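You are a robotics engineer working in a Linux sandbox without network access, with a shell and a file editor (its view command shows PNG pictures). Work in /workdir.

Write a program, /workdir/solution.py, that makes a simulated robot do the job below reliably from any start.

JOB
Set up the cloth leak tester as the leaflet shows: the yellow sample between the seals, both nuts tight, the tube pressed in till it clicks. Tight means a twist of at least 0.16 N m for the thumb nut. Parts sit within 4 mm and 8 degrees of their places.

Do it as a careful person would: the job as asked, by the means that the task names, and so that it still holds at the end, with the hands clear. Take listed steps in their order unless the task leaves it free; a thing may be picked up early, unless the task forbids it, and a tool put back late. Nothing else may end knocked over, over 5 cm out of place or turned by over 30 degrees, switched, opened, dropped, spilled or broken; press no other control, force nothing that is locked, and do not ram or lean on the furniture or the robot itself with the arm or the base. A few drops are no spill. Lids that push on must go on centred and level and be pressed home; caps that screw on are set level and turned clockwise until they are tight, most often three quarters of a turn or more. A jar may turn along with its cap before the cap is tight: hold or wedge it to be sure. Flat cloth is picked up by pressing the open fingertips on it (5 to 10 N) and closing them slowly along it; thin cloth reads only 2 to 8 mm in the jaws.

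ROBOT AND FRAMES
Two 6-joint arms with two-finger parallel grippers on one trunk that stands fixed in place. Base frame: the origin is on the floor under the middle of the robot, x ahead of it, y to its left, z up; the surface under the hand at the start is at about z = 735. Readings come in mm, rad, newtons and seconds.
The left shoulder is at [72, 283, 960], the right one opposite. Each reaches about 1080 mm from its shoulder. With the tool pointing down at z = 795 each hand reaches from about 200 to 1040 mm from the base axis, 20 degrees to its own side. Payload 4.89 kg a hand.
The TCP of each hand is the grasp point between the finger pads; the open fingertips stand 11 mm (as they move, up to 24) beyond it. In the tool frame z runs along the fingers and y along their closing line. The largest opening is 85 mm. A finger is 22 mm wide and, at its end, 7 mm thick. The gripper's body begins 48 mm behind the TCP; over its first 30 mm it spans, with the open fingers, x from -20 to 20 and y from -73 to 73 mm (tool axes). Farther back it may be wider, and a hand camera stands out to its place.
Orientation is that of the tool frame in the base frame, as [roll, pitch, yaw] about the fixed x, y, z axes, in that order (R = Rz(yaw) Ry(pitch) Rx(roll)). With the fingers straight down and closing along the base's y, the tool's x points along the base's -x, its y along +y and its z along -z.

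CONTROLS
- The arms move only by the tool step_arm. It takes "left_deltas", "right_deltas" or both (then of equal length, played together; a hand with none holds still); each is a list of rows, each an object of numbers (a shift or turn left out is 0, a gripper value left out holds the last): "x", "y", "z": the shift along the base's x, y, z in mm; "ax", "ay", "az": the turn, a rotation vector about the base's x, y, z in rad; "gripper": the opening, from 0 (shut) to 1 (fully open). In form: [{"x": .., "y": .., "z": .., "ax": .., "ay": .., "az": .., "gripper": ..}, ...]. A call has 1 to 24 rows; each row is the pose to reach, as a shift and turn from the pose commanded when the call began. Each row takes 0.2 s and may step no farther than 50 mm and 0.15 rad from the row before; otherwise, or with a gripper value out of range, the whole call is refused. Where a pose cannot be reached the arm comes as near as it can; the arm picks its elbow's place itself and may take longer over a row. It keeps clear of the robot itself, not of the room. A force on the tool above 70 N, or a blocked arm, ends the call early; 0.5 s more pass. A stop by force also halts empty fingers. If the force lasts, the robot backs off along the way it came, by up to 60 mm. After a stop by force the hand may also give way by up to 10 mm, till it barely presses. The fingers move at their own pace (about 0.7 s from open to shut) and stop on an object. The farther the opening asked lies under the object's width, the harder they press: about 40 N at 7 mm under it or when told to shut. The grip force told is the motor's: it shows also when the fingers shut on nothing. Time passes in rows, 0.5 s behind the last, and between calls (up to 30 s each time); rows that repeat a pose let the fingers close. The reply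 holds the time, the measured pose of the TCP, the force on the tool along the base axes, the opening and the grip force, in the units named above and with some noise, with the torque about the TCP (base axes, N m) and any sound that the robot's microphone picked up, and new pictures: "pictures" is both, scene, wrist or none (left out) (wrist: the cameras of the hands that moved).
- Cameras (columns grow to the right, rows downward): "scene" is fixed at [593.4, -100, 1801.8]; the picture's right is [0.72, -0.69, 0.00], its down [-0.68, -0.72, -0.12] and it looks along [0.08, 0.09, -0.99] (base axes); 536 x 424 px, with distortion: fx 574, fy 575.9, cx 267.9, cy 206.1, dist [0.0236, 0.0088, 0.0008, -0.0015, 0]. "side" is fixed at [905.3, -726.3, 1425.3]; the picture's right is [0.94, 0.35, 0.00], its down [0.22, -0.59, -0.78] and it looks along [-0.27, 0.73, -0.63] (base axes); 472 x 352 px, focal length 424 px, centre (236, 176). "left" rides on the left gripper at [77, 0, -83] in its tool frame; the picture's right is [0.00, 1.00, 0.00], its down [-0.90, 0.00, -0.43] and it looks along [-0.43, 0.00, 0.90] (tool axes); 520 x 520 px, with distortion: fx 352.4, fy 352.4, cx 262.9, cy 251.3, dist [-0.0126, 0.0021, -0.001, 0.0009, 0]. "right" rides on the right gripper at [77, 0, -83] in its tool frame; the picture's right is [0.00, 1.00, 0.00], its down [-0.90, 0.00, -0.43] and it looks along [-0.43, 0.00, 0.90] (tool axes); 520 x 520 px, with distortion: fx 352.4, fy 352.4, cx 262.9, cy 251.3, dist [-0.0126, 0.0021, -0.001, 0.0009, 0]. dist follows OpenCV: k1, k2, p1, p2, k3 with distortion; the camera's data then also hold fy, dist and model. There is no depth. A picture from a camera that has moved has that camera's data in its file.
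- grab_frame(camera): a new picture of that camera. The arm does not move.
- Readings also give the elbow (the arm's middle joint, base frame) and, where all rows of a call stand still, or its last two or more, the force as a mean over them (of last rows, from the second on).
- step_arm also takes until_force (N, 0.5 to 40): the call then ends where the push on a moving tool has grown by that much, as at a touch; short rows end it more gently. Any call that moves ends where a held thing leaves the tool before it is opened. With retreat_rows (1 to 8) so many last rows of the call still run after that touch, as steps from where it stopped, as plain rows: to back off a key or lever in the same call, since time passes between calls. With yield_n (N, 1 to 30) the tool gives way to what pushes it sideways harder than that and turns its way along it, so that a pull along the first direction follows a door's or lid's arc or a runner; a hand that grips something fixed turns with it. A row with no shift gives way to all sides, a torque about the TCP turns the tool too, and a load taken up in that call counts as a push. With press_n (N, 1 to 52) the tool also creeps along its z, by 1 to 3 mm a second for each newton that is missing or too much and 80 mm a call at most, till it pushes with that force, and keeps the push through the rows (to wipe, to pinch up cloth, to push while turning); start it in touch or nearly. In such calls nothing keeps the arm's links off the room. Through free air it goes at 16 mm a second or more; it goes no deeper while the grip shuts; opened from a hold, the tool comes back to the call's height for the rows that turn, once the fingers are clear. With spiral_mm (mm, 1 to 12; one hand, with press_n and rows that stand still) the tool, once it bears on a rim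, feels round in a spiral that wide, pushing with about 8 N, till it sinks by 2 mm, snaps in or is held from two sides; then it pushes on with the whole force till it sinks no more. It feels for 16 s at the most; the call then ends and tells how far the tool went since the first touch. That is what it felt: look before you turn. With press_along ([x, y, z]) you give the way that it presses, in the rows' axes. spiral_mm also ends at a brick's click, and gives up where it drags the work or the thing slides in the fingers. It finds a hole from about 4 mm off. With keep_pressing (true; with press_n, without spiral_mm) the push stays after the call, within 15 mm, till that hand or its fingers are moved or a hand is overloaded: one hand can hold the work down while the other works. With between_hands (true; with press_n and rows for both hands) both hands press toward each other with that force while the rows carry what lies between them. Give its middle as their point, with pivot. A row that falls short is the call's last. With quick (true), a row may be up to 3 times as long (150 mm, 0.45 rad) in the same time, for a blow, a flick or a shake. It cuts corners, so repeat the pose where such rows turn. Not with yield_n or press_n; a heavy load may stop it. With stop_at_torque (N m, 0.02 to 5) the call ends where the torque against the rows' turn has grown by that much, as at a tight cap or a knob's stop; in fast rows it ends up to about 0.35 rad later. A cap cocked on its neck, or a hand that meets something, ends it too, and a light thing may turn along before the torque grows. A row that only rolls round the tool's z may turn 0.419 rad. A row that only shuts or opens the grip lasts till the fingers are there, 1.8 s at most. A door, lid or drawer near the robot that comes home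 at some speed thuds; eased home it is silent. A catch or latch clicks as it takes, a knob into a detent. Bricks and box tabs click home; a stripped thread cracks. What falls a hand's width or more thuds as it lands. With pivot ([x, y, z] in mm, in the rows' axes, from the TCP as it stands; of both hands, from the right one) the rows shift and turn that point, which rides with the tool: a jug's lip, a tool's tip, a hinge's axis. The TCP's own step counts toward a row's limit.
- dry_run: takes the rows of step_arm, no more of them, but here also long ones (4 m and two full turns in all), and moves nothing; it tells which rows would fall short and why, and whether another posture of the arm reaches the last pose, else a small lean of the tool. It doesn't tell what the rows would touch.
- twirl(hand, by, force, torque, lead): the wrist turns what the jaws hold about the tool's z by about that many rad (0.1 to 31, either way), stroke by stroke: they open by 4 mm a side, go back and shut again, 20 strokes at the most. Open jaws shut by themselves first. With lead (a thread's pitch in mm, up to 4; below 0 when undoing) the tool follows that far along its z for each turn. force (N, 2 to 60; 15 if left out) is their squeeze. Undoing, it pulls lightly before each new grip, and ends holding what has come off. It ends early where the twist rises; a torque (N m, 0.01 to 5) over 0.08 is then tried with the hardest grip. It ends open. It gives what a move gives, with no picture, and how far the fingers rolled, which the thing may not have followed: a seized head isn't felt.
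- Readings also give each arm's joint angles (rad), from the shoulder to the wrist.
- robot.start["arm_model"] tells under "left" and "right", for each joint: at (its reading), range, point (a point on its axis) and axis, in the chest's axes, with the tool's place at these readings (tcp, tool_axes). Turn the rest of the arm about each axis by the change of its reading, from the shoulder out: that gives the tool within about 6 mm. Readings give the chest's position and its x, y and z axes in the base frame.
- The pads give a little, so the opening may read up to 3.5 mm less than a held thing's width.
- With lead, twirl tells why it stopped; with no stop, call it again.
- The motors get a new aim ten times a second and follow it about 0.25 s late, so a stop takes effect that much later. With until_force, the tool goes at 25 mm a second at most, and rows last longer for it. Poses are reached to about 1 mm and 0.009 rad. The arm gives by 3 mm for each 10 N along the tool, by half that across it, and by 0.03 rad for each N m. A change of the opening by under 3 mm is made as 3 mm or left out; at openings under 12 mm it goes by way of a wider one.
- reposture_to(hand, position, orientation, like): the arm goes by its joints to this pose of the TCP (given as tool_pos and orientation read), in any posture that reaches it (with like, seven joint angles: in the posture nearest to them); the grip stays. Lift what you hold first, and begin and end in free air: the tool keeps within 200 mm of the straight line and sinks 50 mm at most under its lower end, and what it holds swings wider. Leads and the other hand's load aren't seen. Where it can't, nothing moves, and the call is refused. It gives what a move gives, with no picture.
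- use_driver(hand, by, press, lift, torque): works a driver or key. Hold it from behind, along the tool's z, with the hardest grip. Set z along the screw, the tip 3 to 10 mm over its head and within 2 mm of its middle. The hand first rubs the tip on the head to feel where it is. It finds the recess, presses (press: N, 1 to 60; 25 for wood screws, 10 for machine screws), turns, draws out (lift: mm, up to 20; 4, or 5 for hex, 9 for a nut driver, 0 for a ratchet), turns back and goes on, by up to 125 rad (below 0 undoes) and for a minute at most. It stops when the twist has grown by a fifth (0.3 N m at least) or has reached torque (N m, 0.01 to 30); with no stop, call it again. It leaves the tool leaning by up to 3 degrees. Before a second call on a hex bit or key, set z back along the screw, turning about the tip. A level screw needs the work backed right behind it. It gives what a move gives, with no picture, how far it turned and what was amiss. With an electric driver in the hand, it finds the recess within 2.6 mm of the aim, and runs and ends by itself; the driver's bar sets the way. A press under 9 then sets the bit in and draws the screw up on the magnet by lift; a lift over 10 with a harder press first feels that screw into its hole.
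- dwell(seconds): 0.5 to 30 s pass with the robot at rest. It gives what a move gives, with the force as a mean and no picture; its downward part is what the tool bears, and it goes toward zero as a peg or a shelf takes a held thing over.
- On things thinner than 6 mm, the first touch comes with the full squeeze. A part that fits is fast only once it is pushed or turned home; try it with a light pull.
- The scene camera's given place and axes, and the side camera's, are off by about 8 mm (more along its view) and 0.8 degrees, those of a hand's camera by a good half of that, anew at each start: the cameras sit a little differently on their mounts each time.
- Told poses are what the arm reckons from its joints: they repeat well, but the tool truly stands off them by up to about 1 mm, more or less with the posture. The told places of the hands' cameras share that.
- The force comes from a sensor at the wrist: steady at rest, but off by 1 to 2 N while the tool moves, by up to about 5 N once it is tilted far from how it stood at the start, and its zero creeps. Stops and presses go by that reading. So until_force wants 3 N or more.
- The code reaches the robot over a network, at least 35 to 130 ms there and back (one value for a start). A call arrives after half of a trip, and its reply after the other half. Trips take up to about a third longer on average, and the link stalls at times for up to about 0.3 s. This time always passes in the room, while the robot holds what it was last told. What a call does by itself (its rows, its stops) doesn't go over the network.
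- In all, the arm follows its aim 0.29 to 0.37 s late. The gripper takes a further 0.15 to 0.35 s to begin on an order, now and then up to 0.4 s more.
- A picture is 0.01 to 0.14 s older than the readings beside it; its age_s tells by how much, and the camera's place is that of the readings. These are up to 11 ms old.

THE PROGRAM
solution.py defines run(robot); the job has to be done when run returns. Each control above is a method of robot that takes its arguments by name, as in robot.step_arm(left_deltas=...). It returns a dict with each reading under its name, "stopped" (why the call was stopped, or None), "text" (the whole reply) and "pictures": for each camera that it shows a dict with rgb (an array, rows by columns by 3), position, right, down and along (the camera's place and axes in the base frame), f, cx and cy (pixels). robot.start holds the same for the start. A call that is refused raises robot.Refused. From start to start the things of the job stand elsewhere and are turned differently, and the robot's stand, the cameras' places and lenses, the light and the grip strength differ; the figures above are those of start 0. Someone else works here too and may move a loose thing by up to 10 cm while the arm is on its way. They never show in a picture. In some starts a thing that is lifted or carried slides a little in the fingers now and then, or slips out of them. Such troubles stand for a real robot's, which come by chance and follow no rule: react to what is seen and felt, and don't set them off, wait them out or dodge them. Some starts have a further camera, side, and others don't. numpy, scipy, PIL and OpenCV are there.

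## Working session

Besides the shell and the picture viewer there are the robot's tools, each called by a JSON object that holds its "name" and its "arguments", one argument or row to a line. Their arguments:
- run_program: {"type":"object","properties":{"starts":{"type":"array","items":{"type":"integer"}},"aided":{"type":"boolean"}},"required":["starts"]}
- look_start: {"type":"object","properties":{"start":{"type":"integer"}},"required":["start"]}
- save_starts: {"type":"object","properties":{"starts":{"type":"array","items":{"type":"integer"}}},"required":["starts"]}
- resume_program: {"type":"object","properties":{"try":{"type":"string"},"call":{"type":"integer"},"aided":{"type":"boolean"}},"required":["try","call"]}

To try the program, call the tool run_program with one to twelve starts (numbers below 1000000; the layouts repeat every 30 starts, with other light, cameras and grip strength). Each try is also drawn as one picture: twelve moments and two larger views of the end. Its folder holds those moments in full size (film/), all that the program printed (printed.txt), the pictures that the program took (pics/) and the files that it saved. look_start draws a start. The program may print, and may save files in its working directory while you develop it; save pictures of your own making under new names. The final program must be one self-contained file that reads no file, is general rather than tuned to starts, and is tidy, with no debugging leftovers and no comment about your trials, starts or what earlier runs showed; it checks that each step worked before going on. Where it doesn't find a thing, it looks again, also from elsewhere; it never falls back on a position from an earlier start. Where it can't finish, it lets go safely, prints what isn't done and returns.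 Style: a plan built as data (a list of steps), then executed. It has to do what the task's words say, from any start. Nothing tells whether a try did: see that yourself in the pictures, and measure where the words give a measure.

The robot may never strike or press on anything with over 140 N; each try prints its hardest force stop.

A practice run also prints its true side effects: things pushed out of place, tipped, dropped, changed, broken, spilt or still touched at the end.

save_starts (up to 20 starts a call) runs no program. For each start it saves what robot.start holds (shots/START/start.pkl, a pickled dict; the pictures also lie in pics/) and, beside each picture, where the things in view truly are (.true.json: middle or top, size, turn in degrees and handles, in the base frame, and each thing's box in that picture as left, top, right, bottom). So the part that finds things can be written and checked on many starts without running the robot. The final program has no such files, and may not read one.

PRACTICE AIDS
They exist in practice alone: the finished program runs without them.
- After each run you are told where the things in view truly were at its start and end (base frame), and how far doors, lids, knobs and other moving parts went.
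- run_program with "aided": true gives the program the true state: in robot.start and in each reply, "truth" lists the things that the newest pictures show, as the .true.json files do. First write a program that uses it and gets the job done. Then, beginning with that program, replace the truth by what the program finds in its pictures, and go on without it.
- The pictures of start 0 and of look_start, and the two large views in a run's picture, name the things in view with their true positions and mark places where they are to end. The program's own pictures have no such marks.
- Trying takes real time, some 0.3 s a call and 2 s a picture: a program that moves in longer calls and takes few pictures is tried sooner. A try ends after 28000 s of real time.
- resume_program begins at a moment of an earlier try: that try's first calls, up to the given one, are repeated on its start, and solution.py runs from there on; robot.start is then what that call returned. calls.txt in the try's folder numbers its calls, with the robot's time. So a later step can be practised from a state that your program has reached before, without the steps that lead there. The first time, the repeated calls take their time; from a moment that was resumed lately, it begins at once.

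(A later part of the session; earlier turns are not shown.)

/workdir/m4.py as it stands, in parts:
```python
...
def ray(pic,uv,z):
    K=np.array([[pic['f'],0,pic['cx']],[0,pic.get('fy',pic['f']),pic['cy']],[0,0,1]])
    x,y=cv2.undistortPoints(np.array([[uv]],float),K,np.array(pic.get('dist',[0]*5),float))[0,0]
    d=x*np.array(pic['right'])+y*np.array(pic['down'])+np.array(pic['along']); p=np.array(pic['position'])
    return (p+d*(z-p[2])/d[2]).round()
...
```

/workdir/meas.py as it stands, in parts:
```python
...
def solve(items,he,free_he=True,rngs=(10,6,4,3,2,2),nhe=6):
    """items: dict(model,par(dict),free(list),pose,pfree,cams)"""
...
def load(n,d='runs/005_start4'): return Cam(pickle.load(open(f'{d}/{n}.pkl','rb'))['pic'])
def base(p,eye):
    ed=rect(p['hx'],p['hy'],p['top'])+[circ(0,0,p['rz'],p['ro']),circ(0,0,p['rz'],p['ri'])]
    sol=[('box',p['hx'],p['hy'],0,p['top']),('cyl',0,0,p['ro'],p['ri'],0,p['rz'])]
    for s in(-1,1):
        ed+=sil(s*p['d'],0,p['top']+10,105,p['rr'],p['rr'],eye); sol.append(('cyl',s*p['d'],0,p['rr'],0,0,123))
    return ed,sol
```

View /workdir/v/b.png

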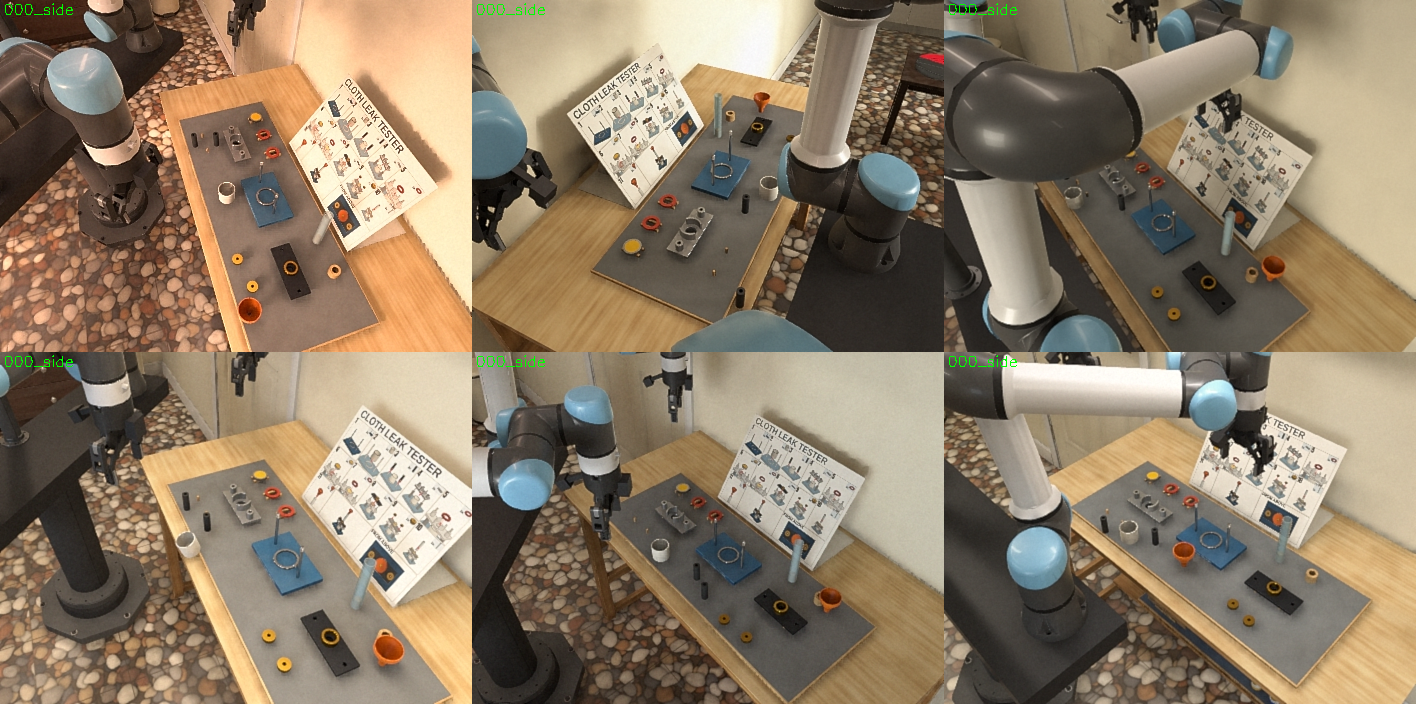

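```bash
mkdir -p /workdir/src && cd /workdir/src && cat > 10_geometry.py <<'E'
"""Sets up the cloth leak tester as its leaflet shows.

The parts are known by their shapes. They are found by fitting those shapes to the edges in the
hand camera's pictures, and every part is carried through the same cycle: look, grip, look at it in
the fingers, feel it into its seat, let go, look again. Lengths are in mm, angles in rad.
"""
from dataclasses import dataclass
from functools import cached_property, lru_cache

import cv2
import numpy as np
from scipy.spatial.transform import Rotation

PI = np.pi
FAR = 1e4
X, Y, Z = np.eye(3)


class Trouble(Exception):
    """Something did not go as meant; the step may be tried again."""


# ---------------------------------------------------------------------------------------- geometry

def turn(vector):
    return Rotation.from_rotvec(vector).as_matrix()


def turn_of(rotation):
    return Rotation.from_matrix(rotation).as_rotvec()


def frame(position=(0, 0, 0), rotation=np.eye(3)):
    """A pose, or a stack of poses, as a 4 x 4 matrix."""
    position, rotation = np.asarray(position, float), np.asarray(rotation, float)
    pose = np.zeros(np.broadcast_shapes(position.shape[:-1], rotation.shape[:-2]) + (4, 4))
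    pose[..., :3, :3], pose[..., :3, 3], pose[..., 3, 3] = rotation, position, 1
    return pose


def spun(axis, angles):
    return frame(rotation=turn(np.multiply.outer(angles, axis)))


def shifted(pose, shift):
    return frame(shift) @ pose


def inverse(pose):
    return np.linalg.inv(pose)


def carry(pose, points):
    """The points, given in the pose's own frame, in the frame that the pose is given in."""
    return np.asarray(points) @ np.swapaxes(pose[..., :3, :3], -1, -2) + pose[..., None, :3, 3]


def norm(vectors):
    return np.linalg.norm(vectors, axis=-1)


def unit(vectors):
    return vectors / (norm(vectors)[..., None] + 1e-12)


def angle_between(a, b):
    return np.arccos(np.clip((a * b).sum(-1), -1, 1))


def swing(a, b):
    """The smallest rotation that takes direction a to direction b."""
    return turn(unit(np.cross(a, b)) * angle_between(a, b))


def grid(*ranges):
    return np.stack(np.meshgrid(*ranges, indexing="ij"), -1).reshape(-1, len(ranges)).astype(float)


E
cat > 20_shapes.py <<'E'
# ------------------------------------------------------------------------------------------ shapes

def block(half_x, half_y, bottom, top, x=0, y=0):
    """A solid is a box cut down to a ring: x, y, z of its middle, half sizes, outer and inner radius."""
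    return x, y, (bottom + top) / 2, half_x, half_y, (top - bottom) / 2, FAR, -FAR


def barrel(radius, bottom, top, bore=-FAR, x=0, y=0, half_y=FAR):
    return x, y, (bottom + top) / 2, radius, min(radius, half_y), (top - bottom) / 2, radius, bore


def arc(radius, z, x=0, start=0, sweep=2 * PI):
    """An edge is a row of points, each with the direction of the edge there."""
    count = int(np.clip(radius * sweep / 2.5, 14, 48))
    a = start + (np.arange(count) + 0.5) * sweep / count
    return np.c_[x + radius * np.cos(a), radius * np.sin(a), z + 0 * a, -np.sin(a), np.cos(a), 0 * a]


def line(a, b):
    a, b = np.array(a, float), np.array(b, float)
    count = int(np.clip(norm(b - a) / 2.5, 2, 24))
    along = (np.arange(count)[:, None] + 1) / (count + 1)
    return np.c_[a + along * (b - a), np.tile(unit(b - a), (count, 1))]


def rectangle(half_x, half_y, z):
    corners = [(half_x, half_y, z), (-half_x, half_y, z), (-half_x, -half_y, z), (half_x, -half_y, z)]
    return np.vstack([line(corners[i - 1], corners[i]) for i in range(4)])


@dataclass(eq=False)
class Shape:
    """A rigid thing in its own frame: z up, the origin in the middle of its foot."""
    solids: list
    edges: list = ()        # sharp edges
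    flanks: list = ()       # round walls with an outline: x, bottom, top, radius below, radius above
    paint: tuple = ()       # its telling colour, and points on it that have that colour
    round: bool = True
    reversible: bool = False
    grip: tuple = ()        # width in the jaws, and the heights between which it has that width
    tips: tuple = ()        # heights down to which the fingertips may reach, best first
    squeeze: float = 7      # how far under its width the jaws are driven

    def __post_init__(self):
        self.solids = np.array(self.solids, float)
        low = (self.solids[:, :3] - self.solids[:, 3:6]).min(0)
        high = (self.solids[:, :3] + self.solids[:, 3:6]).max(0)
        self.middle, self.half, self.height = (low + high) / 2, (high - low) / 2, high[2]

    def distance(self, points):
        """How far the points are outside the shape; never more than the true distance."""
        offset = points[..., None, :] - self.solids[:, :3]
        out = np.abs(offset) - self.solids[:, 3:6]
        radius = np.hypot(offset[..., 0], offset[..., 1])
        ring = np.maximum(radius - self.solids[:, 6], self.solids[:, 7] - radius)
        side = np.hypot(np.maximum(out[..., 0], 0), np.maximum(out[..., 1], 0))
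        side = np.maximum(side + np.minimum(out[..., :2].max(-1), 0), ring)
        outside = np.hypot(np.maximum(side, 0), np.maximum(out[..., 2], 0))
        return (outside + np.minimum(np.maximum(side, out[..., 2]), 0)).min(-1)

    def hides(self, points, eye, skin=0.4):
        """Which of the points cannot be seen from the eye, because the shape is in the way."""
        start = points[:, None] - self.solids[:, :3]
        way = (eye - points)[:, None] + 1e-9
        half = self.solids[:, 3:6] - skin
        ends = np.stack([(-half - start) / way, (half - start) / way])
        enter, leave = np.maximum(ends.min(0).max(-1), 0), np.minimum(ends.max(0).min(-1), 1)
        length = (way[..., :2] ** 2).sum(-1)
        nearest = -(start[..., :2] * way[..., :2]).sum(-1) / length
        miss = (start[..., :2] ** 2).sum(-1) - nearest ** 2 * length
        outer, inner = (np.sqrt(np.maximum(np.maximum(radius, 0) ** 2 - miss, 0) / length)
                        for radius in (self.solids[:, 6] - skin, self.solids[:, 7] + skin))
        enter, leave = np.maximum(enter, nearest - outer), np.minimum(leave, nearest + outer)
        return ((leave > enter) & ((enter < nearest - inner) | (leave > nearest + inner))).any(1)

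    def outline(self, eye):
        """The edges and outlines that show from the eye."""
        rows = list(self.edges)
        for x, bottom, top, below, above in self.flanks:
            radius = below + (above - below) * (eye[2] - bottom) / (top - bottom)
            away = np.hypot(eye[0] - x, eye[1])
            if abs(radius) < 0.8 * away:
                for a in np.arctan2(eye[1], eye[0] - x) + np.arccos(radius / away) * np.array([1, -1]):
                    out = np.array([np.cos(a), np.sin(a), 0])
                    rows.append(line(x * X + below * out + bottom * Z, x * X + above * out + top * Z))
        rows = np.vstack(rows)
        return rows[~self.hides(rows[:, :3], eye)]

    @cached_property
    def hull(self):
        """Points that span the outside of the shape."""
        points = []
        for x, y, z, half_x, half_y, half_z, radius, _ in self.solids:
            for level in np.linspace(z - half_z, z + half_z, 2 + int(half_z / 15)):
                rim = rectangle(half_x, half_y, level)[::4] if radius == FAR else arc(radius, level)[::3]
                points.append(rim[:, :3] + (x, y, 0))
        return np.vstack(points)


def spots(*edges):
    return np.vstack(edges)[::2, :3]


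RODS = (-58, 58)

BASE = Shape(
    [block(85, 55, 0, 15), barrel(31, 15, 21.5, bore=26)] + [barrel(4, 15, 123, x=x) for x in RODS],
    [rectangle(84.6, 54.8, 15), arc(31, 21.5), arc(26, 21.5)], [(x, 25, 120, 3.9, 3.9) for x in RODS],
    ("blue", spots(rectangle(74, 44, 15))), round=False)
CUP = Shape(
    [barrel(25, 0, 45, bore=23.2), barrel(25, 0, 2)],
    [arc(25.2, 45), arc(23.2, 45), arc(24.8, 0)], [(0, 0, 45, 24.9, 25.1)],
    ("white", spots(arc(24.2, 45), arc(25, 30), arc(25, 15))), grip=(50, 8, 45), tips=(24, 32), squeeze=4)
SLEEVE = Shape(
    [barrel(9.5, 0, 55, bore=4.3)],
    [arc(r, z) for r in (9.4, 4.3) for z in (0, 55)], [(0, 0, 55, 9.4, 9.4)],
    ("black", spots(*(arc(9.5, z) for z in (10, 22, 34, 46)), arc(2.5, 55))), reversible=True,
    grip=(19, 0, 55), tips=(40, 33, 44))
WELL_PLATE = Shape(
    [block(72, 28, 0, 8), barrel(27.7, 8, 29.5, bore=23.5, half_y=19.5)]
    + [barrel(9.5, 8, 29.5, bore=4.4, x=x) for x in RODS],
    [rectangle(72, 28, 0), rectangle(72, 28, 7.8), arc(13.9, 7.8)]
    + [arc(r, 29.5, x) for r in (9.5, 4.4) for x in RODS]
    + [arc(r, 29.5, start=a - 0.75, sweep=1.5) for r in (27.7, 23.5) for a in (0, PI)],
    [(x, 8, 29.5, 9.5, 9.5) for x in RODS],
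    ("metal", spots(rectangle(42, 22, 8))), round=False, grip=(56, 0, 8), tips=(-3, 0.8, 4))
SEAL = Shape(
    [barrel(22, 0, 6, bore=14)], [arc(r, z) for r in (22, 14) for z in (0, 6)], (),
    ("red", spots(arc(18, 6), arc(18, 0))), reversible=True, grip=(44, 0, 6), tips=(1.5, 3), squeeze=4)
HOOP = Shape(
    [barrel(22, 0, 9)], [arc(r, z) for r in (22.1, 17.8) for z in (0, 9)], (),
    ("yellow", spots(*(arc(r, z) for r in (6, 13) for z in (0, 9)))), grip=(44, 0, 9), tips=(1.5, 4), squeeze=5)
CLAMP_PLATE = Shape(
    [block(72, 28, 0, 8), barrel(18, 8, 24, bore=13.2)],
    [rectangle(72, 28, 0), rectangle(72, 28, 7.8), arc(18, 23.8), arc(13.2, 23.8), arc(18, 8)]
    + [arc(4.5, 7.8, x) for x in RODS], [(0, 8, 24, 18, 18)],
    ("black", spots(rectangle(42, 22, 8))), round=False, grip=(56, 0, 8), tips=(-3, 0.8, 4))
NUT = Shape(
    [barrel(14.4, 4, 15, bore=4), barrel(8, 0, 4, bore=4)],
    [arc(14.2, 15), arc(4, 15), arc(14.2, 4), arc(8, 0), arc(4, 0)], [(0, 4, 15, 14.3, 14.3)],
    ("brass", spots(arc(7, 15), arc(11, 15), arc(11, 4))), grip=(28.5, 4, 15), tips=(4,))
TUBE = Shape(
    [barrel(12.5, 0, 150, bore=9.7)],
    [arc(r, z) for r in (12.4, 9.7) for z in (0, 150)], [(0, z, z + 75, 12.4, 12.4) for z in (0, 75)],
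    ("glass", spots(*(arc(12.5, z) for z in (30, 60, 90, 120)))), reversible=True,
    grip=(25, 0, 150), tips=(125, 135))
FUNNEL = Shape(
    [barrel(8, 0, 20), barrel(12.4, 20, 24), barrel(27.8, 49, 60, bore=25.8)]
    + [barrel(12 + 0.63 * rise, 24 + rise, 29 + rise) for rise in range(0, 25, 5)],
    [arc(27.8, 60), arc(25.8, 60), arc(7.9, 0)],
    [(0, 0, 20, 8, 8), (0, 24, 49, 12, 27.8), (0, 49, 60, 27.8, 27.8)],
    ("orange", spots(arc(20, 49), arc(27.8, 54), arc(20, 36))), grip=(55.6, 49, 60), tips=(44, 48), squeeze=5)

# What stands still, in the frame of the work board's top: x along it, y toward the leaflet.
BOARD_HALF = np.array([420, 165])
BOARD_THICK = 10.5
RAIL_HEIGHT = 8
BASE_ON_BOARD = frame((0, 20, 0))
FURNITURE = Shape([block(*BOARD_HALF, -BOARD_THICK, 0), block(600, 305, -60, -BOARD_THICK, y=100),
                   block(2000, 50, -700, 1500, y=455)])
HOLDERS = Shape(
    [barrel(3.5, 0, 25, x=x, y=-110) for x in (-300, -240)] + [barrel(14, 0, 25, x=260, y=110)]
    + [block(3, 24, 0, RAIL_HEIGHT, x + side, 105) for x in (-330, -245, -160) for side in (-10, 10)]
    + [block(3, 30, 0, RAIL_HEIGHT, x + side) for x in (-230, 230) for side in (-38, 38)])
LEAFLET = Shape([block(225, 170, -60, 6, y=165)])
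LEAFLET_ON_BOARD = frame((0, 178, -BOARD_THICK), turn(0.96 * X))
TRUNK = Shape([block(155, 560, 600, 800, x=25), barrel(60, 800, 1600)])


@dataclass(eq=False)
class Thing:
    name: str
    shape: Shape
    pose: np.ndarray
    match: float = 0        # how well it agreed with the pictures

    @property
    def middle(self):
        return carry(self.pose, [self.shape.middle])[0]

    def at(self, pose):
        return Thing(self.name, self.shape, pose)

    def distance(self, points, beyond=FAR):
        """Distances of the points from the thing; those that are farther than `beyond` are rough."""
        local = carry(inverse(self.pose), points)
        rough = (np.abs(local - self.shape.middle) - self.shape.half).max(-1)
        near = rough < beyond
        rough[near] = self.shape.distance(local[near])
        return rough

    def hides(self, points, eye):
        local = carry(inverse(self.pose), np.vstack([points, eye]))
        return self.shape.hides(local[:-1], local[-1])


E
cat > 30_body.py <<'E'
# -------------------------------------------------------------------------------- the robot's body

FULL_OPENING = 85
DOWN = frame(rotation=np.diag([-1, 1, -1]))
CAMERA = frame((77, 0, -83), np.array([[0, 1, 0], [-0.9024, 0, -0.431], [-0.431, 0, 0.9024]]).T)


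def fingertip(opening):
    """How far the fingertips stand beyond the TCP: the fingers swing forward as they shut."""
    return 11 + 0.95 * (np.sqrt(57.15 ** 2 - (opening / 2 - 4.9) ** 2) - 43)


@lru_cache(maxsize=None)
def finger_shape(opening):
    """The fingers as the hand camera sees them, drawn a little large."""
    inner, tip = opening / 2, fingertip(opening)
    layers = [(12, -0.5, 9, 37, -1.5), (10, 4, 17, 30, 6), (14, 4, 32, 60, 24), (21, -4, 45, 100, 42)]
    return Shape([block(half, (outside - inside) / 2, tip - back, tip - front, y=side * (inner + (inside + outside) / 2))
                  for half, inside, outside, back, front in layers for side in (-1, 1)])


@lru_cache(maxsize=None)
def hand_balls(opening):
    """Balls (x, y, z, radius) in the tool frame that stand for the fingers, the gripper and its camera."""
    inner, tip = opening / 2, fingertip(opening)
    finger = [(x, inner + y, tip - back, 0) for x in (-11, -4, 4, 11) for y in (0, 7) for back in (0, 8)]
    finger += [(x, inner, tip - back, 0) for x in (-11, 0, 11) for back in (16, 26, 36)]
    finger += [(x, inner + y, tip - back, r) for x in (-5, 5)
               for y, back, r in ((7, 17, 6), (10, 27, 8), (17, 38, 10), (22, 52, 11))]
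    finger += [(x, y, z, r) for x in (-10, 10) for y, z, r in
               ((inner + 3, tip - 52, 9), (inner / 2 + 9, -52, 9), (24, -62, 12), (42, -66, 12))]
    finger += [(0, 46 + inner / 4, -66, 17)]
    body = [(x, 0, -60, 12) for x in (-10, 0, 10)] + [(0, y, -102, 38) for y in (-12, 12)]
    body += [(0, 0, z, 43) for z in (-130, -165, -200)] + [(0, 0, -245, 60), (50, 0, -105, 16), (82, 0, -94, 30)]
    return np.array(finger + [(x, -y, z, r) for x, y, z, r in finger] + body, float)


class Linkage:
    """The kinematics of an arm, elbow up. The left arm is the mirror image of the right one."""

    def __init__(self, model, chest):
        points, axes = np.array(model["point"]) + chest, np.array(model["axis"])
        self.mirror = np.diag([1, np.sign(axes[0][2]), 1, 1])
        self.origin = points[0] * np.diag(self.mirror)[:3]
        self.upper = norm(np.cross(points[3] - points[0], axes[1]))
        self.fore = norm(np.cross(points[4] - points[3], axes[1]))
        self.aside = abs((points[5] - points[0]) @ axes[1])
        self.wrist = norm(np.cross(points[6] - points[5], axes[6]))
        self.tool = abs((np.array(model["tcp"]) + chest - points[5]) @ axes[6])
        self.low, self.high = np.delete(np.array(model["range"]), 2, 0).T
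        self.low = np.maximum(self.low + 0.08, (-2, -FAR, 0.25, -FAR, 0.45, -FAR))
        self.high = np.minimum(self.high - 0.08, (2, FAR, FAR, FAR, PI - 0.45, FAR))

    def joints(self, poses):
        """The joint angles for a stack of tool poses, and whether each is within easy reach."""
        poses = self.mirror @ poses @ self.mirror
        x, y, z = (poses[:, :3, 3] - self.tool * poses[:, :3, 2] - self.origin).T
        out = np.sqrt(np.maximum(x * x + y * y - self.aside ** 2, 1))
        pan = np.arctan2(y, x) - np.arctan2(self.aside, out)
        hand = (spun(Z, -pan) @ poses @ DOWN)[:, :3, :3]
        pitch, lean = np.arctan2(hand[:, 0, 2], hand[:, 2, 2]), np.arcsin(np.clip(-hand[:, 1, 2], -1, 1))
        roll = np.arctan2(hand[:, 1, 0], hand[:, 1, 1])
        out, z = out - self.wrist * np.cos(pitch), z + self.wrist * np.sin(pitch)
        stretch = (out * out + z * z - self.upper ** 2 - self.fore ** 2) / (2 * self.upper * self.fore)
        elbow = np.arccos(np.clip(stretch, -1, 1))
        lift = np.arctan2(out, z) - np.arctan2(self.fore * np.sin(elbow), self.upper + self.fore * np.cos(elbow))
        joints = np.c_[pan, lift, elbow, lift + elbow - pitch, PI / 2 - lean, -roll]
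        return joints, ((joints > self.low) & (joints < self.high)).all(1)

    def forward(self, joints):
        """The tool poses for a stack of joint angles, and balls that stand for the arm's links."""
        pan, lift, elbow, bend, lean, roll = joints.T
        plane = frame(self.origin) @ spun(Z, pan)
        upper = plane @ spun(Y, lift) @ frame(self.upper * Z)
        fore = upper @ spun(Y, elbow) @ frame(self.fore * Z)
        wrist = fore @ spun(Y, -bend) @ frame(self.aside * Y)
        tool = wrist @ frame(self.wrist * X) @ spun(X, PI / 2 - lean) @ spun(Z, -roll) @ DOWN @ frame(self.tool * Z)
        links = [(upper, [(0, -137, -back, 62) for back in (0, 100, 200, 300)] + [(0, 0, 0, 68)]),
                 (fore, [(0, 0, -back, 45) for back in (70, 140, 210, 280)] + [(0, -12, 0, 52)]),
                 (wrist, [(0, -65, 0, 45), (-12, 0, 0, 52), (45, 0, 0, 45)])]
        centres = np.concatenate([carry(self.mirror @ link, np.array(balls)[:, :3]) for link, balls in links], 1)
        return self.mirror @ tool @ self.mirror, centres, np.array([b[3] for _, balls in links for b in balls])


E
cat > 40_vision.py <<'E'
# ------------------------------------------------------------------------------------------ vision

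# Colours against the grey of the board: ranges of log(red / green), log(green / blue), log(brightness).
COLOURS = {
    "red": ((0.55, 3), (-0.3, 0.55), (-1.2, 1.5)),
    "orange": ((0.35, 3), (0.6, 5), (-1.2, 1.5)),
    "yellow": ((-0.1, 0.35), (0.6, 5), (-0.4, 1.5)),
    "brass": ((-0.15, 0.4), (0.3, 5), (-1.2, 1.5)),
    "blue": ((-2, -0.2), (-0.8, -0.05), (-1.3, 0.7)),
    "glass": ((-0.5, -0.06), (-0.3, 0.05), (-0.1, 1.2)),
    "white": ((-0.12, 0.12), (-0.12, 0.18), (0.15, 2)),
    "metal": ((-0.12, 0.12), (-0.15, 0.12), (-0.3, 2)),
    "black": ((-0.35, 0.25), (-0.35, 0.3), (-5, -0.3)),
    "grey": ((-0.08, 0.08), (-0.08, 0.08), (-0.4, 0.4)),
}


def sample(image, pixels):
    """The image at a 2-D array of pixel places; zero outside of it."""
    return cv2.remap(image, np.asarray(pixels, np.float32), None, cv2.INTER_LINEAR)


class View:
    """One picture, freed of its distortion. `mount` is the camera's offset from its told place."""

    def __init__(self, picture, board=None, mount=np.eye(4), fingers=None):
        axes = np.array([picture["right"], picture["down"], picture["along"]], float).T
        self.told = frame(picture["position"], turn(turn_of(axes)))
        self.board, self.mount, self.fingers = board, mount, fingers
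        self.lens = np.array([[picture["f"], 0, picture["cx"]],
                              [0, picture.get("fy", picture["f"]), picture["cy"]], [0, 0, 1]], float)
        rgb = np.asarray(picture["rgb"], np.float32)
        self.size = np.array(rgb.shape[1::-1])
        bent = cv2.initUndistortRectifyMap(self.lens, np.array(picture.get("dist", [0] * 5), float), None,
                                           self.lens, tuple(map(int, self.size)), cv2.CV_32FC1)
        self.image = cv2.GaussianBlur(cv2.remap(rgb, *bent, cv2.INTER_CUBIC, borderMode=cv2.BORDER_REPLICATE),
                                      (0, 0), 0.7)
        self.painted = {}

    @property
    def pose(self):
        return self.told @ self.mount

    @property
    def eye(self):
        return self.pose[:3, 3]

    @property
    def matrix(self):
        return self.lens @ inverse(self.pose)[:3]

    def project(self, points):
        matrix = self.matrix
        rays = points @ matrix[:, :3].T + matrix[:, 3]
        return rays[..., :2] / np.maximum(rays[..., 2:], 1e-3)

    def shows(self, points, others=()):
        pixels = self.project(points)
        seen = ((pixels > 4) & (pixels < self.size - 5)).all(-1)
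        for thing in [*others, self.fingers]:
            if thing is not None and seen.any():
                seen[seen] = ~thing.hides(points[seen], self.eye)
        return seen

    def outline(self, thing):
        """Points on the thing's outline, their pixels, and the directions across the outline there."""
        rows = thing.shape.outline(carry(inverse(thing.pose), [self.eye])[0])
        points = carry(thing.pose, rows[:, :3])
        pixels = self.project(points)
        along = unit(self.project(points + 0.1 * rows[:, 3:] @ thing.pose[:3, :3].T) - pixels)
        return points, pixels, np.c_[-along[:, 1], along[:, 0]]

    def edges(self, thing, others, reach):
        """Pairs the thing's outline with the nearest clear edges within `reach` pixels.

        Gives the points, the directions across, how far off the edges lie, and how clear they are.
        """
        points, pixels, across = self.outline(thing)
        seen = self.shows(points, others)
        points, pixels, across = points[seen], pixels[seen], across[seen]
        if not len(points):
            return points, across, np.zeros(0), np.zeros(0)
        steps = np.arange(-reach - 1, reach + 1.1, 0.5)
        track = pixels[:, None] + steps[:, None] * across[:, None]
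        along = (across[:, ::-1] * (1, -1))[:, None]
        profile = sum(sample(self.image, track + side * along) for side in (-1.2, 0, 1.2)) / 3
        slope = norm(profile[:, 2:] - profile[:, :-2])
        before, here, after, steps = slope[:, :-2], slope[:, 1:-1], slope[:, 2:], steps[2:-2]
        clear = np.where((here > before) & (here >= after), here ** 2 / (here ** 2 + 7 ** 2), 0)
        best = np.arange(len(points)), (clear * np.exp(-1.2 * (steps / reach) ** 2)).argmax(1)
        bow = np.minimum(before[best] - 2 * here[best] + after[best], -1e-6)
        off = steps[best[1]] + np.clip(0.25 * (before[best] - after[best]) / bow, -0.5, 0.5)
        return points, across, off, clear[best]

    @cached_property
    def free(self):
        """1 where the picture is not covered by the fingers."""
        coarse = self.size // 4
        pixels = grid(np.arange(coarse[1]), np.arange(coarse[0]))[:, ::-1] * 4 + 1.5
        rays = np.c_[pixels, np.ones(len(pixels))] @ inverse(self.lens).T
        free = self.shows(carry(self.pose, 400 * rays)).reshape(coarse[::-1]).astype(np.float32)
        return cv2.resize(cv2.erode(free, np.ones((3, 3))), tuple(map(int, self.size)))

    @cached_property
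    def grain(self):
        """For each pixel the direction of the edge there (as a doubled angle), and whether it is free."""
        dx, dy = (cv2.Sobel(self.image, -1, *order, scale=1 / 8) for order in ((1, 0), (0, 1)))
        xx, xy, yy = (dx * dx).sum(2), (dx * dy).sum(2), (dy * dy).sum(2)
        grain = cv2.GaussianBlur(np.dstack([xx - yy, 2 * xy]) / (xx + yy + 6 ** 2)[..., None], (0, 0), 0.8)
        return np.dstack([grain * self.free[..., None], self.free])

    @cached_property
    def tones(self):
        """The picture's colours against the board's grey, or against its own middle tone."""
        logs = np.log(np.maximum(self.image, 0) + 6)
        tones = np.dstack([logs[..., 0] - logs[..., 1], logs[..., 1] - logs[..., 2], logs.mean(2)])
        found = tones[::8, ::8].reshape(-1, 3)
        found = found[found[:, :2].sum(1) < np.percentile(found[:, :2].sum(1), 50)]
        if self.board is not None:
            points = carry(self.board, grid(np.arange(-405, 410, 10), np.arange(-150, 155, 10), [0]))
            points = points[self.shows(points)]
            if len(points) > 60:
                found = sample(tones, self.project(points)[None])[0]
        return tones - np.median(found, 0)

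    def colour(self, name):
        """For each pixel how well it has that colour, from 0 to 1."""
        if name not in self.painted:
            low, high = np.array(COLOURS[name], np.float32).T
            inside = np.minimum(self.tones - low, high - self.tones) / np.float32([0.08, 0.08, 0.2])
            self.painted[name] = np.clip(inside.min(2) + 0.5, 0, 1) * self.free
        return self.painted[name]

    def paint(self, thing):
        """The points on the thing that face the camera and should have its telling colour."""
        points = carry(thing.pose, thing.shape.paint[1])
        return points[~thing.hides(points, self.eye)]


def equations(view, thing, others, reach):
    """How the misfit of each edge point changes with a shift and turn of the thing about its middle,
    and with one of the camera; then the misfits, in pixels, and their weights."""
    points, across, off, clear = view.edges(thing, others, reach)
    pull = np.stack([((view.project(points + 0.1 * axis) - view.project(points)) * across).sum(1) / 0.1
                     for axis in (X, Y, Z)], 1)
    camera = view.pose[:3, :3]
    by_thing = np.c_[pull, np.cross(points - thing.middle, pull)]
    by_camera = -np.c_[pull @ camera, np.cross(points - view.eye, pull) @ camera]
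    return by_thing, by_camera, off, clear / (1 + (off / (0.3 * reach)) ** 2) ** 2


def nudged(thing, step):
    """The thing's pose after a shift and a turn about its middle."""
    return frame(thing.middle + step[:3], turn(step[3:])) @ shifted(thing.pose, -thing.middle)


def fit(thing, views, doubt, others=(), axes=np.eye(3), reaches=(5, 4, 3, 2.5, 2, 2)):
    """The thing at the pose that best suits the pictures.

    `doubt` is how far its present pose may be off: three shifts and three turns, along `axes`.
    """
    basis = np.kron(np.eye(2), axes)
    trust = basis @ np.diag(1 / np.square(doubt)) @ basis.T
    thing, gone = thing.at(thing.pose), np.zeros(6)
    for reach in reaches:
        normal, rest = trust.copy(), -trust @ gone
        for view in views:
            rows, _, off, weight = equations(view, thing, others, reach)
            normal += rows.T @ (rows * weight[:, None])
            rest += rows.T @ (off * weight)
        step = np.linalg.solve(normal, rest)
        thing.pose, gone = nudged(thing, step), gone + step
    thing.match = agreement(thing, views, others)
    return thing


def agreement(thing, views, others=()):
    """How well the thing at its pose agrees with the pictures, by outline and colour, from 0 to 1."""
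    hits, tints = [np.zeros(8)], [np.full(2, 0.5)]
    for view in views:
        points, across, off, clear = view.edges(thing, others, 2)
        if len(points):
            grain = sample(view.grain, (view.project(points) + off[:, None] * across)[None])[0]
            doubled = np.c_[across[:, 0] ** 2 - across[:, 1] ** 2, 2 * across[:, 0] * across[:, 1]]
            aligned = np.where(grain[:, 2] < 0.5, 1, (unit(grain[:, :2]) * doubled).sum(1))
            hits.append(np.minimum(1.5 * clear, 1) * np.exp(-(off / 1.5) ** 2) * np.clip(2 * aligned - 0.7, 0, 1))
        points = view.paint(thing)
        pixels = view.project(points[view.shows(points, others)])
        if len(pixels):
            free = sample(view.free, pixels[None])[0] > 0.9
            tints.append(sample(view.colour(thing.shape.paint[0]), pixels[None])[0][free])
    return np.concatenate(hits).mean() * min(1, 0.4 + 1.2 * np.concatenate(tints).mean())


def calibrate(base, views, mount):
    """Finds, from views of the base from several sides, both its pose and how the camera sits."""
    trust = np.diag(1 / np.square([30, 30, 30, 0.002, 0.002, 0.3, 6, 6, 6, 0.012, 0.012, 0.012]))
    gone = np.zeros(12)
    for reach in (14, 14, 10, 8, 6, 4, 3, 2, 2, 2):
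        normal, rest = trust.copy(), -trust @ gone
        for view in views:
            by_thing, by_camera, off, weight = equations(view, base, (), reach)
            rows = np.c_[by_thing, by_camera]
            normal += rows.T @ (rows * weight[:, None])
            rest += rows.T @ (off * weight)
        step = np.linalg.solve(normal, rest)
        base.pose, gone = nudged(base, step[:6]), gone + step
        mount[:] = mount @ frame(step[6:9], turn(step[9:]))
    return min(agreement(base, [view]) for view in views)


def scan(thing, views, shifts):
    """How much the pictures speak for the thing at each of the shifts from its pose."""
    edge, tint, count, area = np.zeros((4, len(shifts)))
    for view in views:
        points, pixels, across = view.outline(thing)
        if not ((pixels > -40) & (pixels < view.size + 40)).all(1).any():
            continue
        matrix = view.matrix.astype(np.float32)
        moves = shifts.astype(np.float32) @ matrix[:, :3].T

        def spread(places):
            rays = (places.astype(np.float32) @ matrix[:, :3].T + matrix[:, 3]) + moves[:, None]
            return rays[..., :2] / np.maximum(rays[..., 2:], 1)

        few = slice(None, None, 1 + len(points) // 90)
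        points, across = points[few], across[few]
        grain = sample(view.grain, spread(points))
        edge += (grain[..., 0] @ (across[:, 0] ** 2 - across[:, 1] ** 2)
                 + grain[..., 1] @ (2 * across[:, 0] * across[:, 1])) / len(points)
        count += grain[..., 2].mean(1)
        pixels = spread(view.paint(thing)[::2])
        if pixels.size:
            tint += sample(view.colour(thing.shape.paint[0]), pixels).mean(1)
            area += sample(view.free, pixels).mean(1)
    return edge / (count + 0.25) * np.minimum(1, 0.3 + 1.2 * tint / (area + 0.05))


def find_board(views, height):
    """The rough pose of the work board, from the colours on it in pictures that may be partly covered."""
    pitch = 6
    xs, ys = np.arange(-300, 1700, pitch), np.arange(-1400, 1000, pitch)
    floor = grid(xs, ys, [height + 12]).reshape(len(xs), len(ys), 3)
    marks = {"grey": [(0, 0, *BOARD_HALF)], "blue": [(0, 20, 85, 55)], "yellow": [(-330, 105, 20, 20)],
             "red": [(-245, 105, 22, 22), (-160, 105, 22, 22)]}
    maps = {name: np.max([sample(view.colour(name), view.project(floor)) for view in views], 0) for name in marks}
    span = np.arange(-80, 81) * pitch
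    best = (0, None)
    for yaw in np.radians(np.arange(-180, 180, 2.5)):
        local = grid(span, span) @ turn(yaw * Z)[:2, :2]
        score = 0
        for name, boxes in marks.items():
            inside, around = (np.any([(np.abs(local - box[:2]) < np.add(box[2:], margin)).all(1) for box in boxes], 0)
                              for margin in (0, 30))
            around &= ~inside
            kernel = (inside / inside.sum() - 0.7 * around / around.sum()).reshape(len(span), -1)
            weight = 1 if name in ("grey", "blue") else 0.5
            score = score + weight * cv2.matchTemplate(maps[name], kernel.astype(np.float32), cv2.TM_CCORR)
        i, j = np.unravel_index(score.argmax(), score.shape)
        if score[i, j] > best[0]:
            best = score[i, j], frame((xs[i + 80], ys[j + 80], height), turn(yaw * Z))
    return best


E
cd /workdir; cat > build.py <<'E'
import glob,sys
src=''.join(open(f).read() for f in sorted(glob.glob('/workdir/src/[0-9]*.py')))
open('/workdir/core.py','w').write(src.rstrip('\n')+'\n')
E
cat > devutil.py <<'E'
import pickle, json, glob, numpy as np
def start(i): return pickle.load(open(f'/workdir/shots/{i%30}/start.pkl','rb'))
def truth(i):
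    th={}
    for f in glob.glob(f'/workdir/shots/{i%30}/pics/*.true.json'):
        for t in json.load(open(f))['things']: th[(t['name'],tuple(t.get('centre',[])))]=t
    return list(th.values())
def board(i):
    th=truth(i); w=[t for t in th if t['name']=='well plate'][0]; c=[t for t in th if t['name']=='clamp plate'][0]
    return (np.array(w['centre'][:2])+np.array(c['centre'][:2]))/2, np.radians(w['yaw'])
E
cat > t1.py <<'E'
import time
from core import *
import devutil as D
s=D.start(0)
for h in('left','right'):
    L=Linkage(s['arm_model'][h],np.array(s['chest position']))
    print(L.origin,L.upper,L.fore,L.aside,L.wrist,L.tool)
    T=frame(s[h+'_tool_pos'],Rotation.from_euler('xyz',s[h+'_orientation']).as_matrix())
    q,ok=L.joints(T[None]); print(q.round(3),ok,s[h+'_joint angles'],L.forward(q)[0][0].round(2)[:3,3],L.forward(q)[1][0,0],s[h+'_elbow'])
d=pickle.load(open('runs/005_start4/base3.pkl','rb')) if 0 else None
import pickle
for n in('base3','base7','rod2','nut1'):
    d=pickle.load(open(f'runs/005_start4/{n}.pkl','rb')); print(n,L.joints(frame(*d['pose'])[None])[0].round(3))
for i in range(30):
    s=D.start(i); t=time.time()
    sc,B=find_board([View(s['pictures']['scene'])],745.5); o,a=D.board(i)
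    print(i,round(float(sc),2),(B[:2,3]-o).round(),round(np.degrees(turn_of(B[:3,:3])[2]-a),1),round(time.time()-t,1))
E
python3 build.py; python3 t1.py
```

```text
[  59.9 -419.9  959.9] 425.01477096649194 392.0457634827296 134.02282 99.98204664954096 241.98888000000008
[[-0.087  0.31   1.424  1.735  1.569 -0.087]] [ True] [-0.087, 0.311, 0.0, 1.424, 1.735, 1.569, -0.087] [ 685.9  339.7 1059.2] [ 177.06022092  567.66789872 1364.67732926] [190.0, 424.0, 1364.9]
[  59.9 -420.1  959.9] 425.0026005426746 392.05024890366207 133.978 99.94426336025944 242.09824
[[0.03  0.311 1.498 1.811 1.571 0.031]] [ True] [0.03, 0.312, 0.0, 1.497, 1.81, 1.571, 0.03] [ 667.2 -268.1 1030. ] [ 194.10452234 -553.15648263 1364.47549244] [190.1, -408.8, 1364.8]
base3 [[ 0.551  0.425  1.585  1.765  1.895 -0.911]]
base7 [[0.632 0.489 1.55  1.819 1.905 2.172]]
rod2 [[0.636 0.412 2.181 3.239 1.987 0.491]]
nut1 [[-0.433  0.063  2.625  2.411  1.027 -2.081]]
0 1.82 [ 5. -5.] -0.0 1.5
1 1.56 [-1. 14.] 0.0 1.4
2 2.15 [ 6. -0.] -0.0 1.4
3 2.19 [  0. -17.] -0.0 1.4
4 2.09 [  9. -16.] 0.0 1.4
5 2.11 [ 6. -6.] -0.0 1.5
6 1.63 [ 9. 12.] 0.0 1.4
7 2.17 [ 0. 16.] -0.0 1.4
8 2.05 [-3.  6.] 0.0 1.4
9 2.1 [12. 16.] -0.0 1.5
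10 2.15 [-12.  -7.] -0.0 1.5
11 1.28 [-7.  8.] 0.0 1.4
12 2.04 [ 1. -1.] -0.0 1.4
13 2.09 [-18.  -1.] -0.0 1.5
14 2.22 [-19.   7.] -0.0 1.4
15 1.78 [11. -4.] 0.0 1.4
16 2.05 [-13. -24.] 0.0 1.4
17 1.94 [-1. -4.] 0.0 1.4
18 2.13 [ 0. -2.] -0.0 1.3
19 1.96 [-0.  6.] -0.0 1.3
20 2.05 [-12.  29.] -0.0 1.3
21 1.93 [7. 2.] 0.0 1.4
22 2.16 [ 5. 12.] -0.0 1.4
23 2.11 [-0. 23.] -0.0 1.4
24 2.03 [-25. -12.] -0.0 1.3
25 2.14 [-12. -10.] -0.0 1.4
26 2.01 [-3. 12.] 0.0 1.3
27 1.49 [  3. -24.] 0.0 1.4
28 2.13 [6. 6.] -0.0 1.4
29 2.15 [  0. -20.] -0.0 1.4
```

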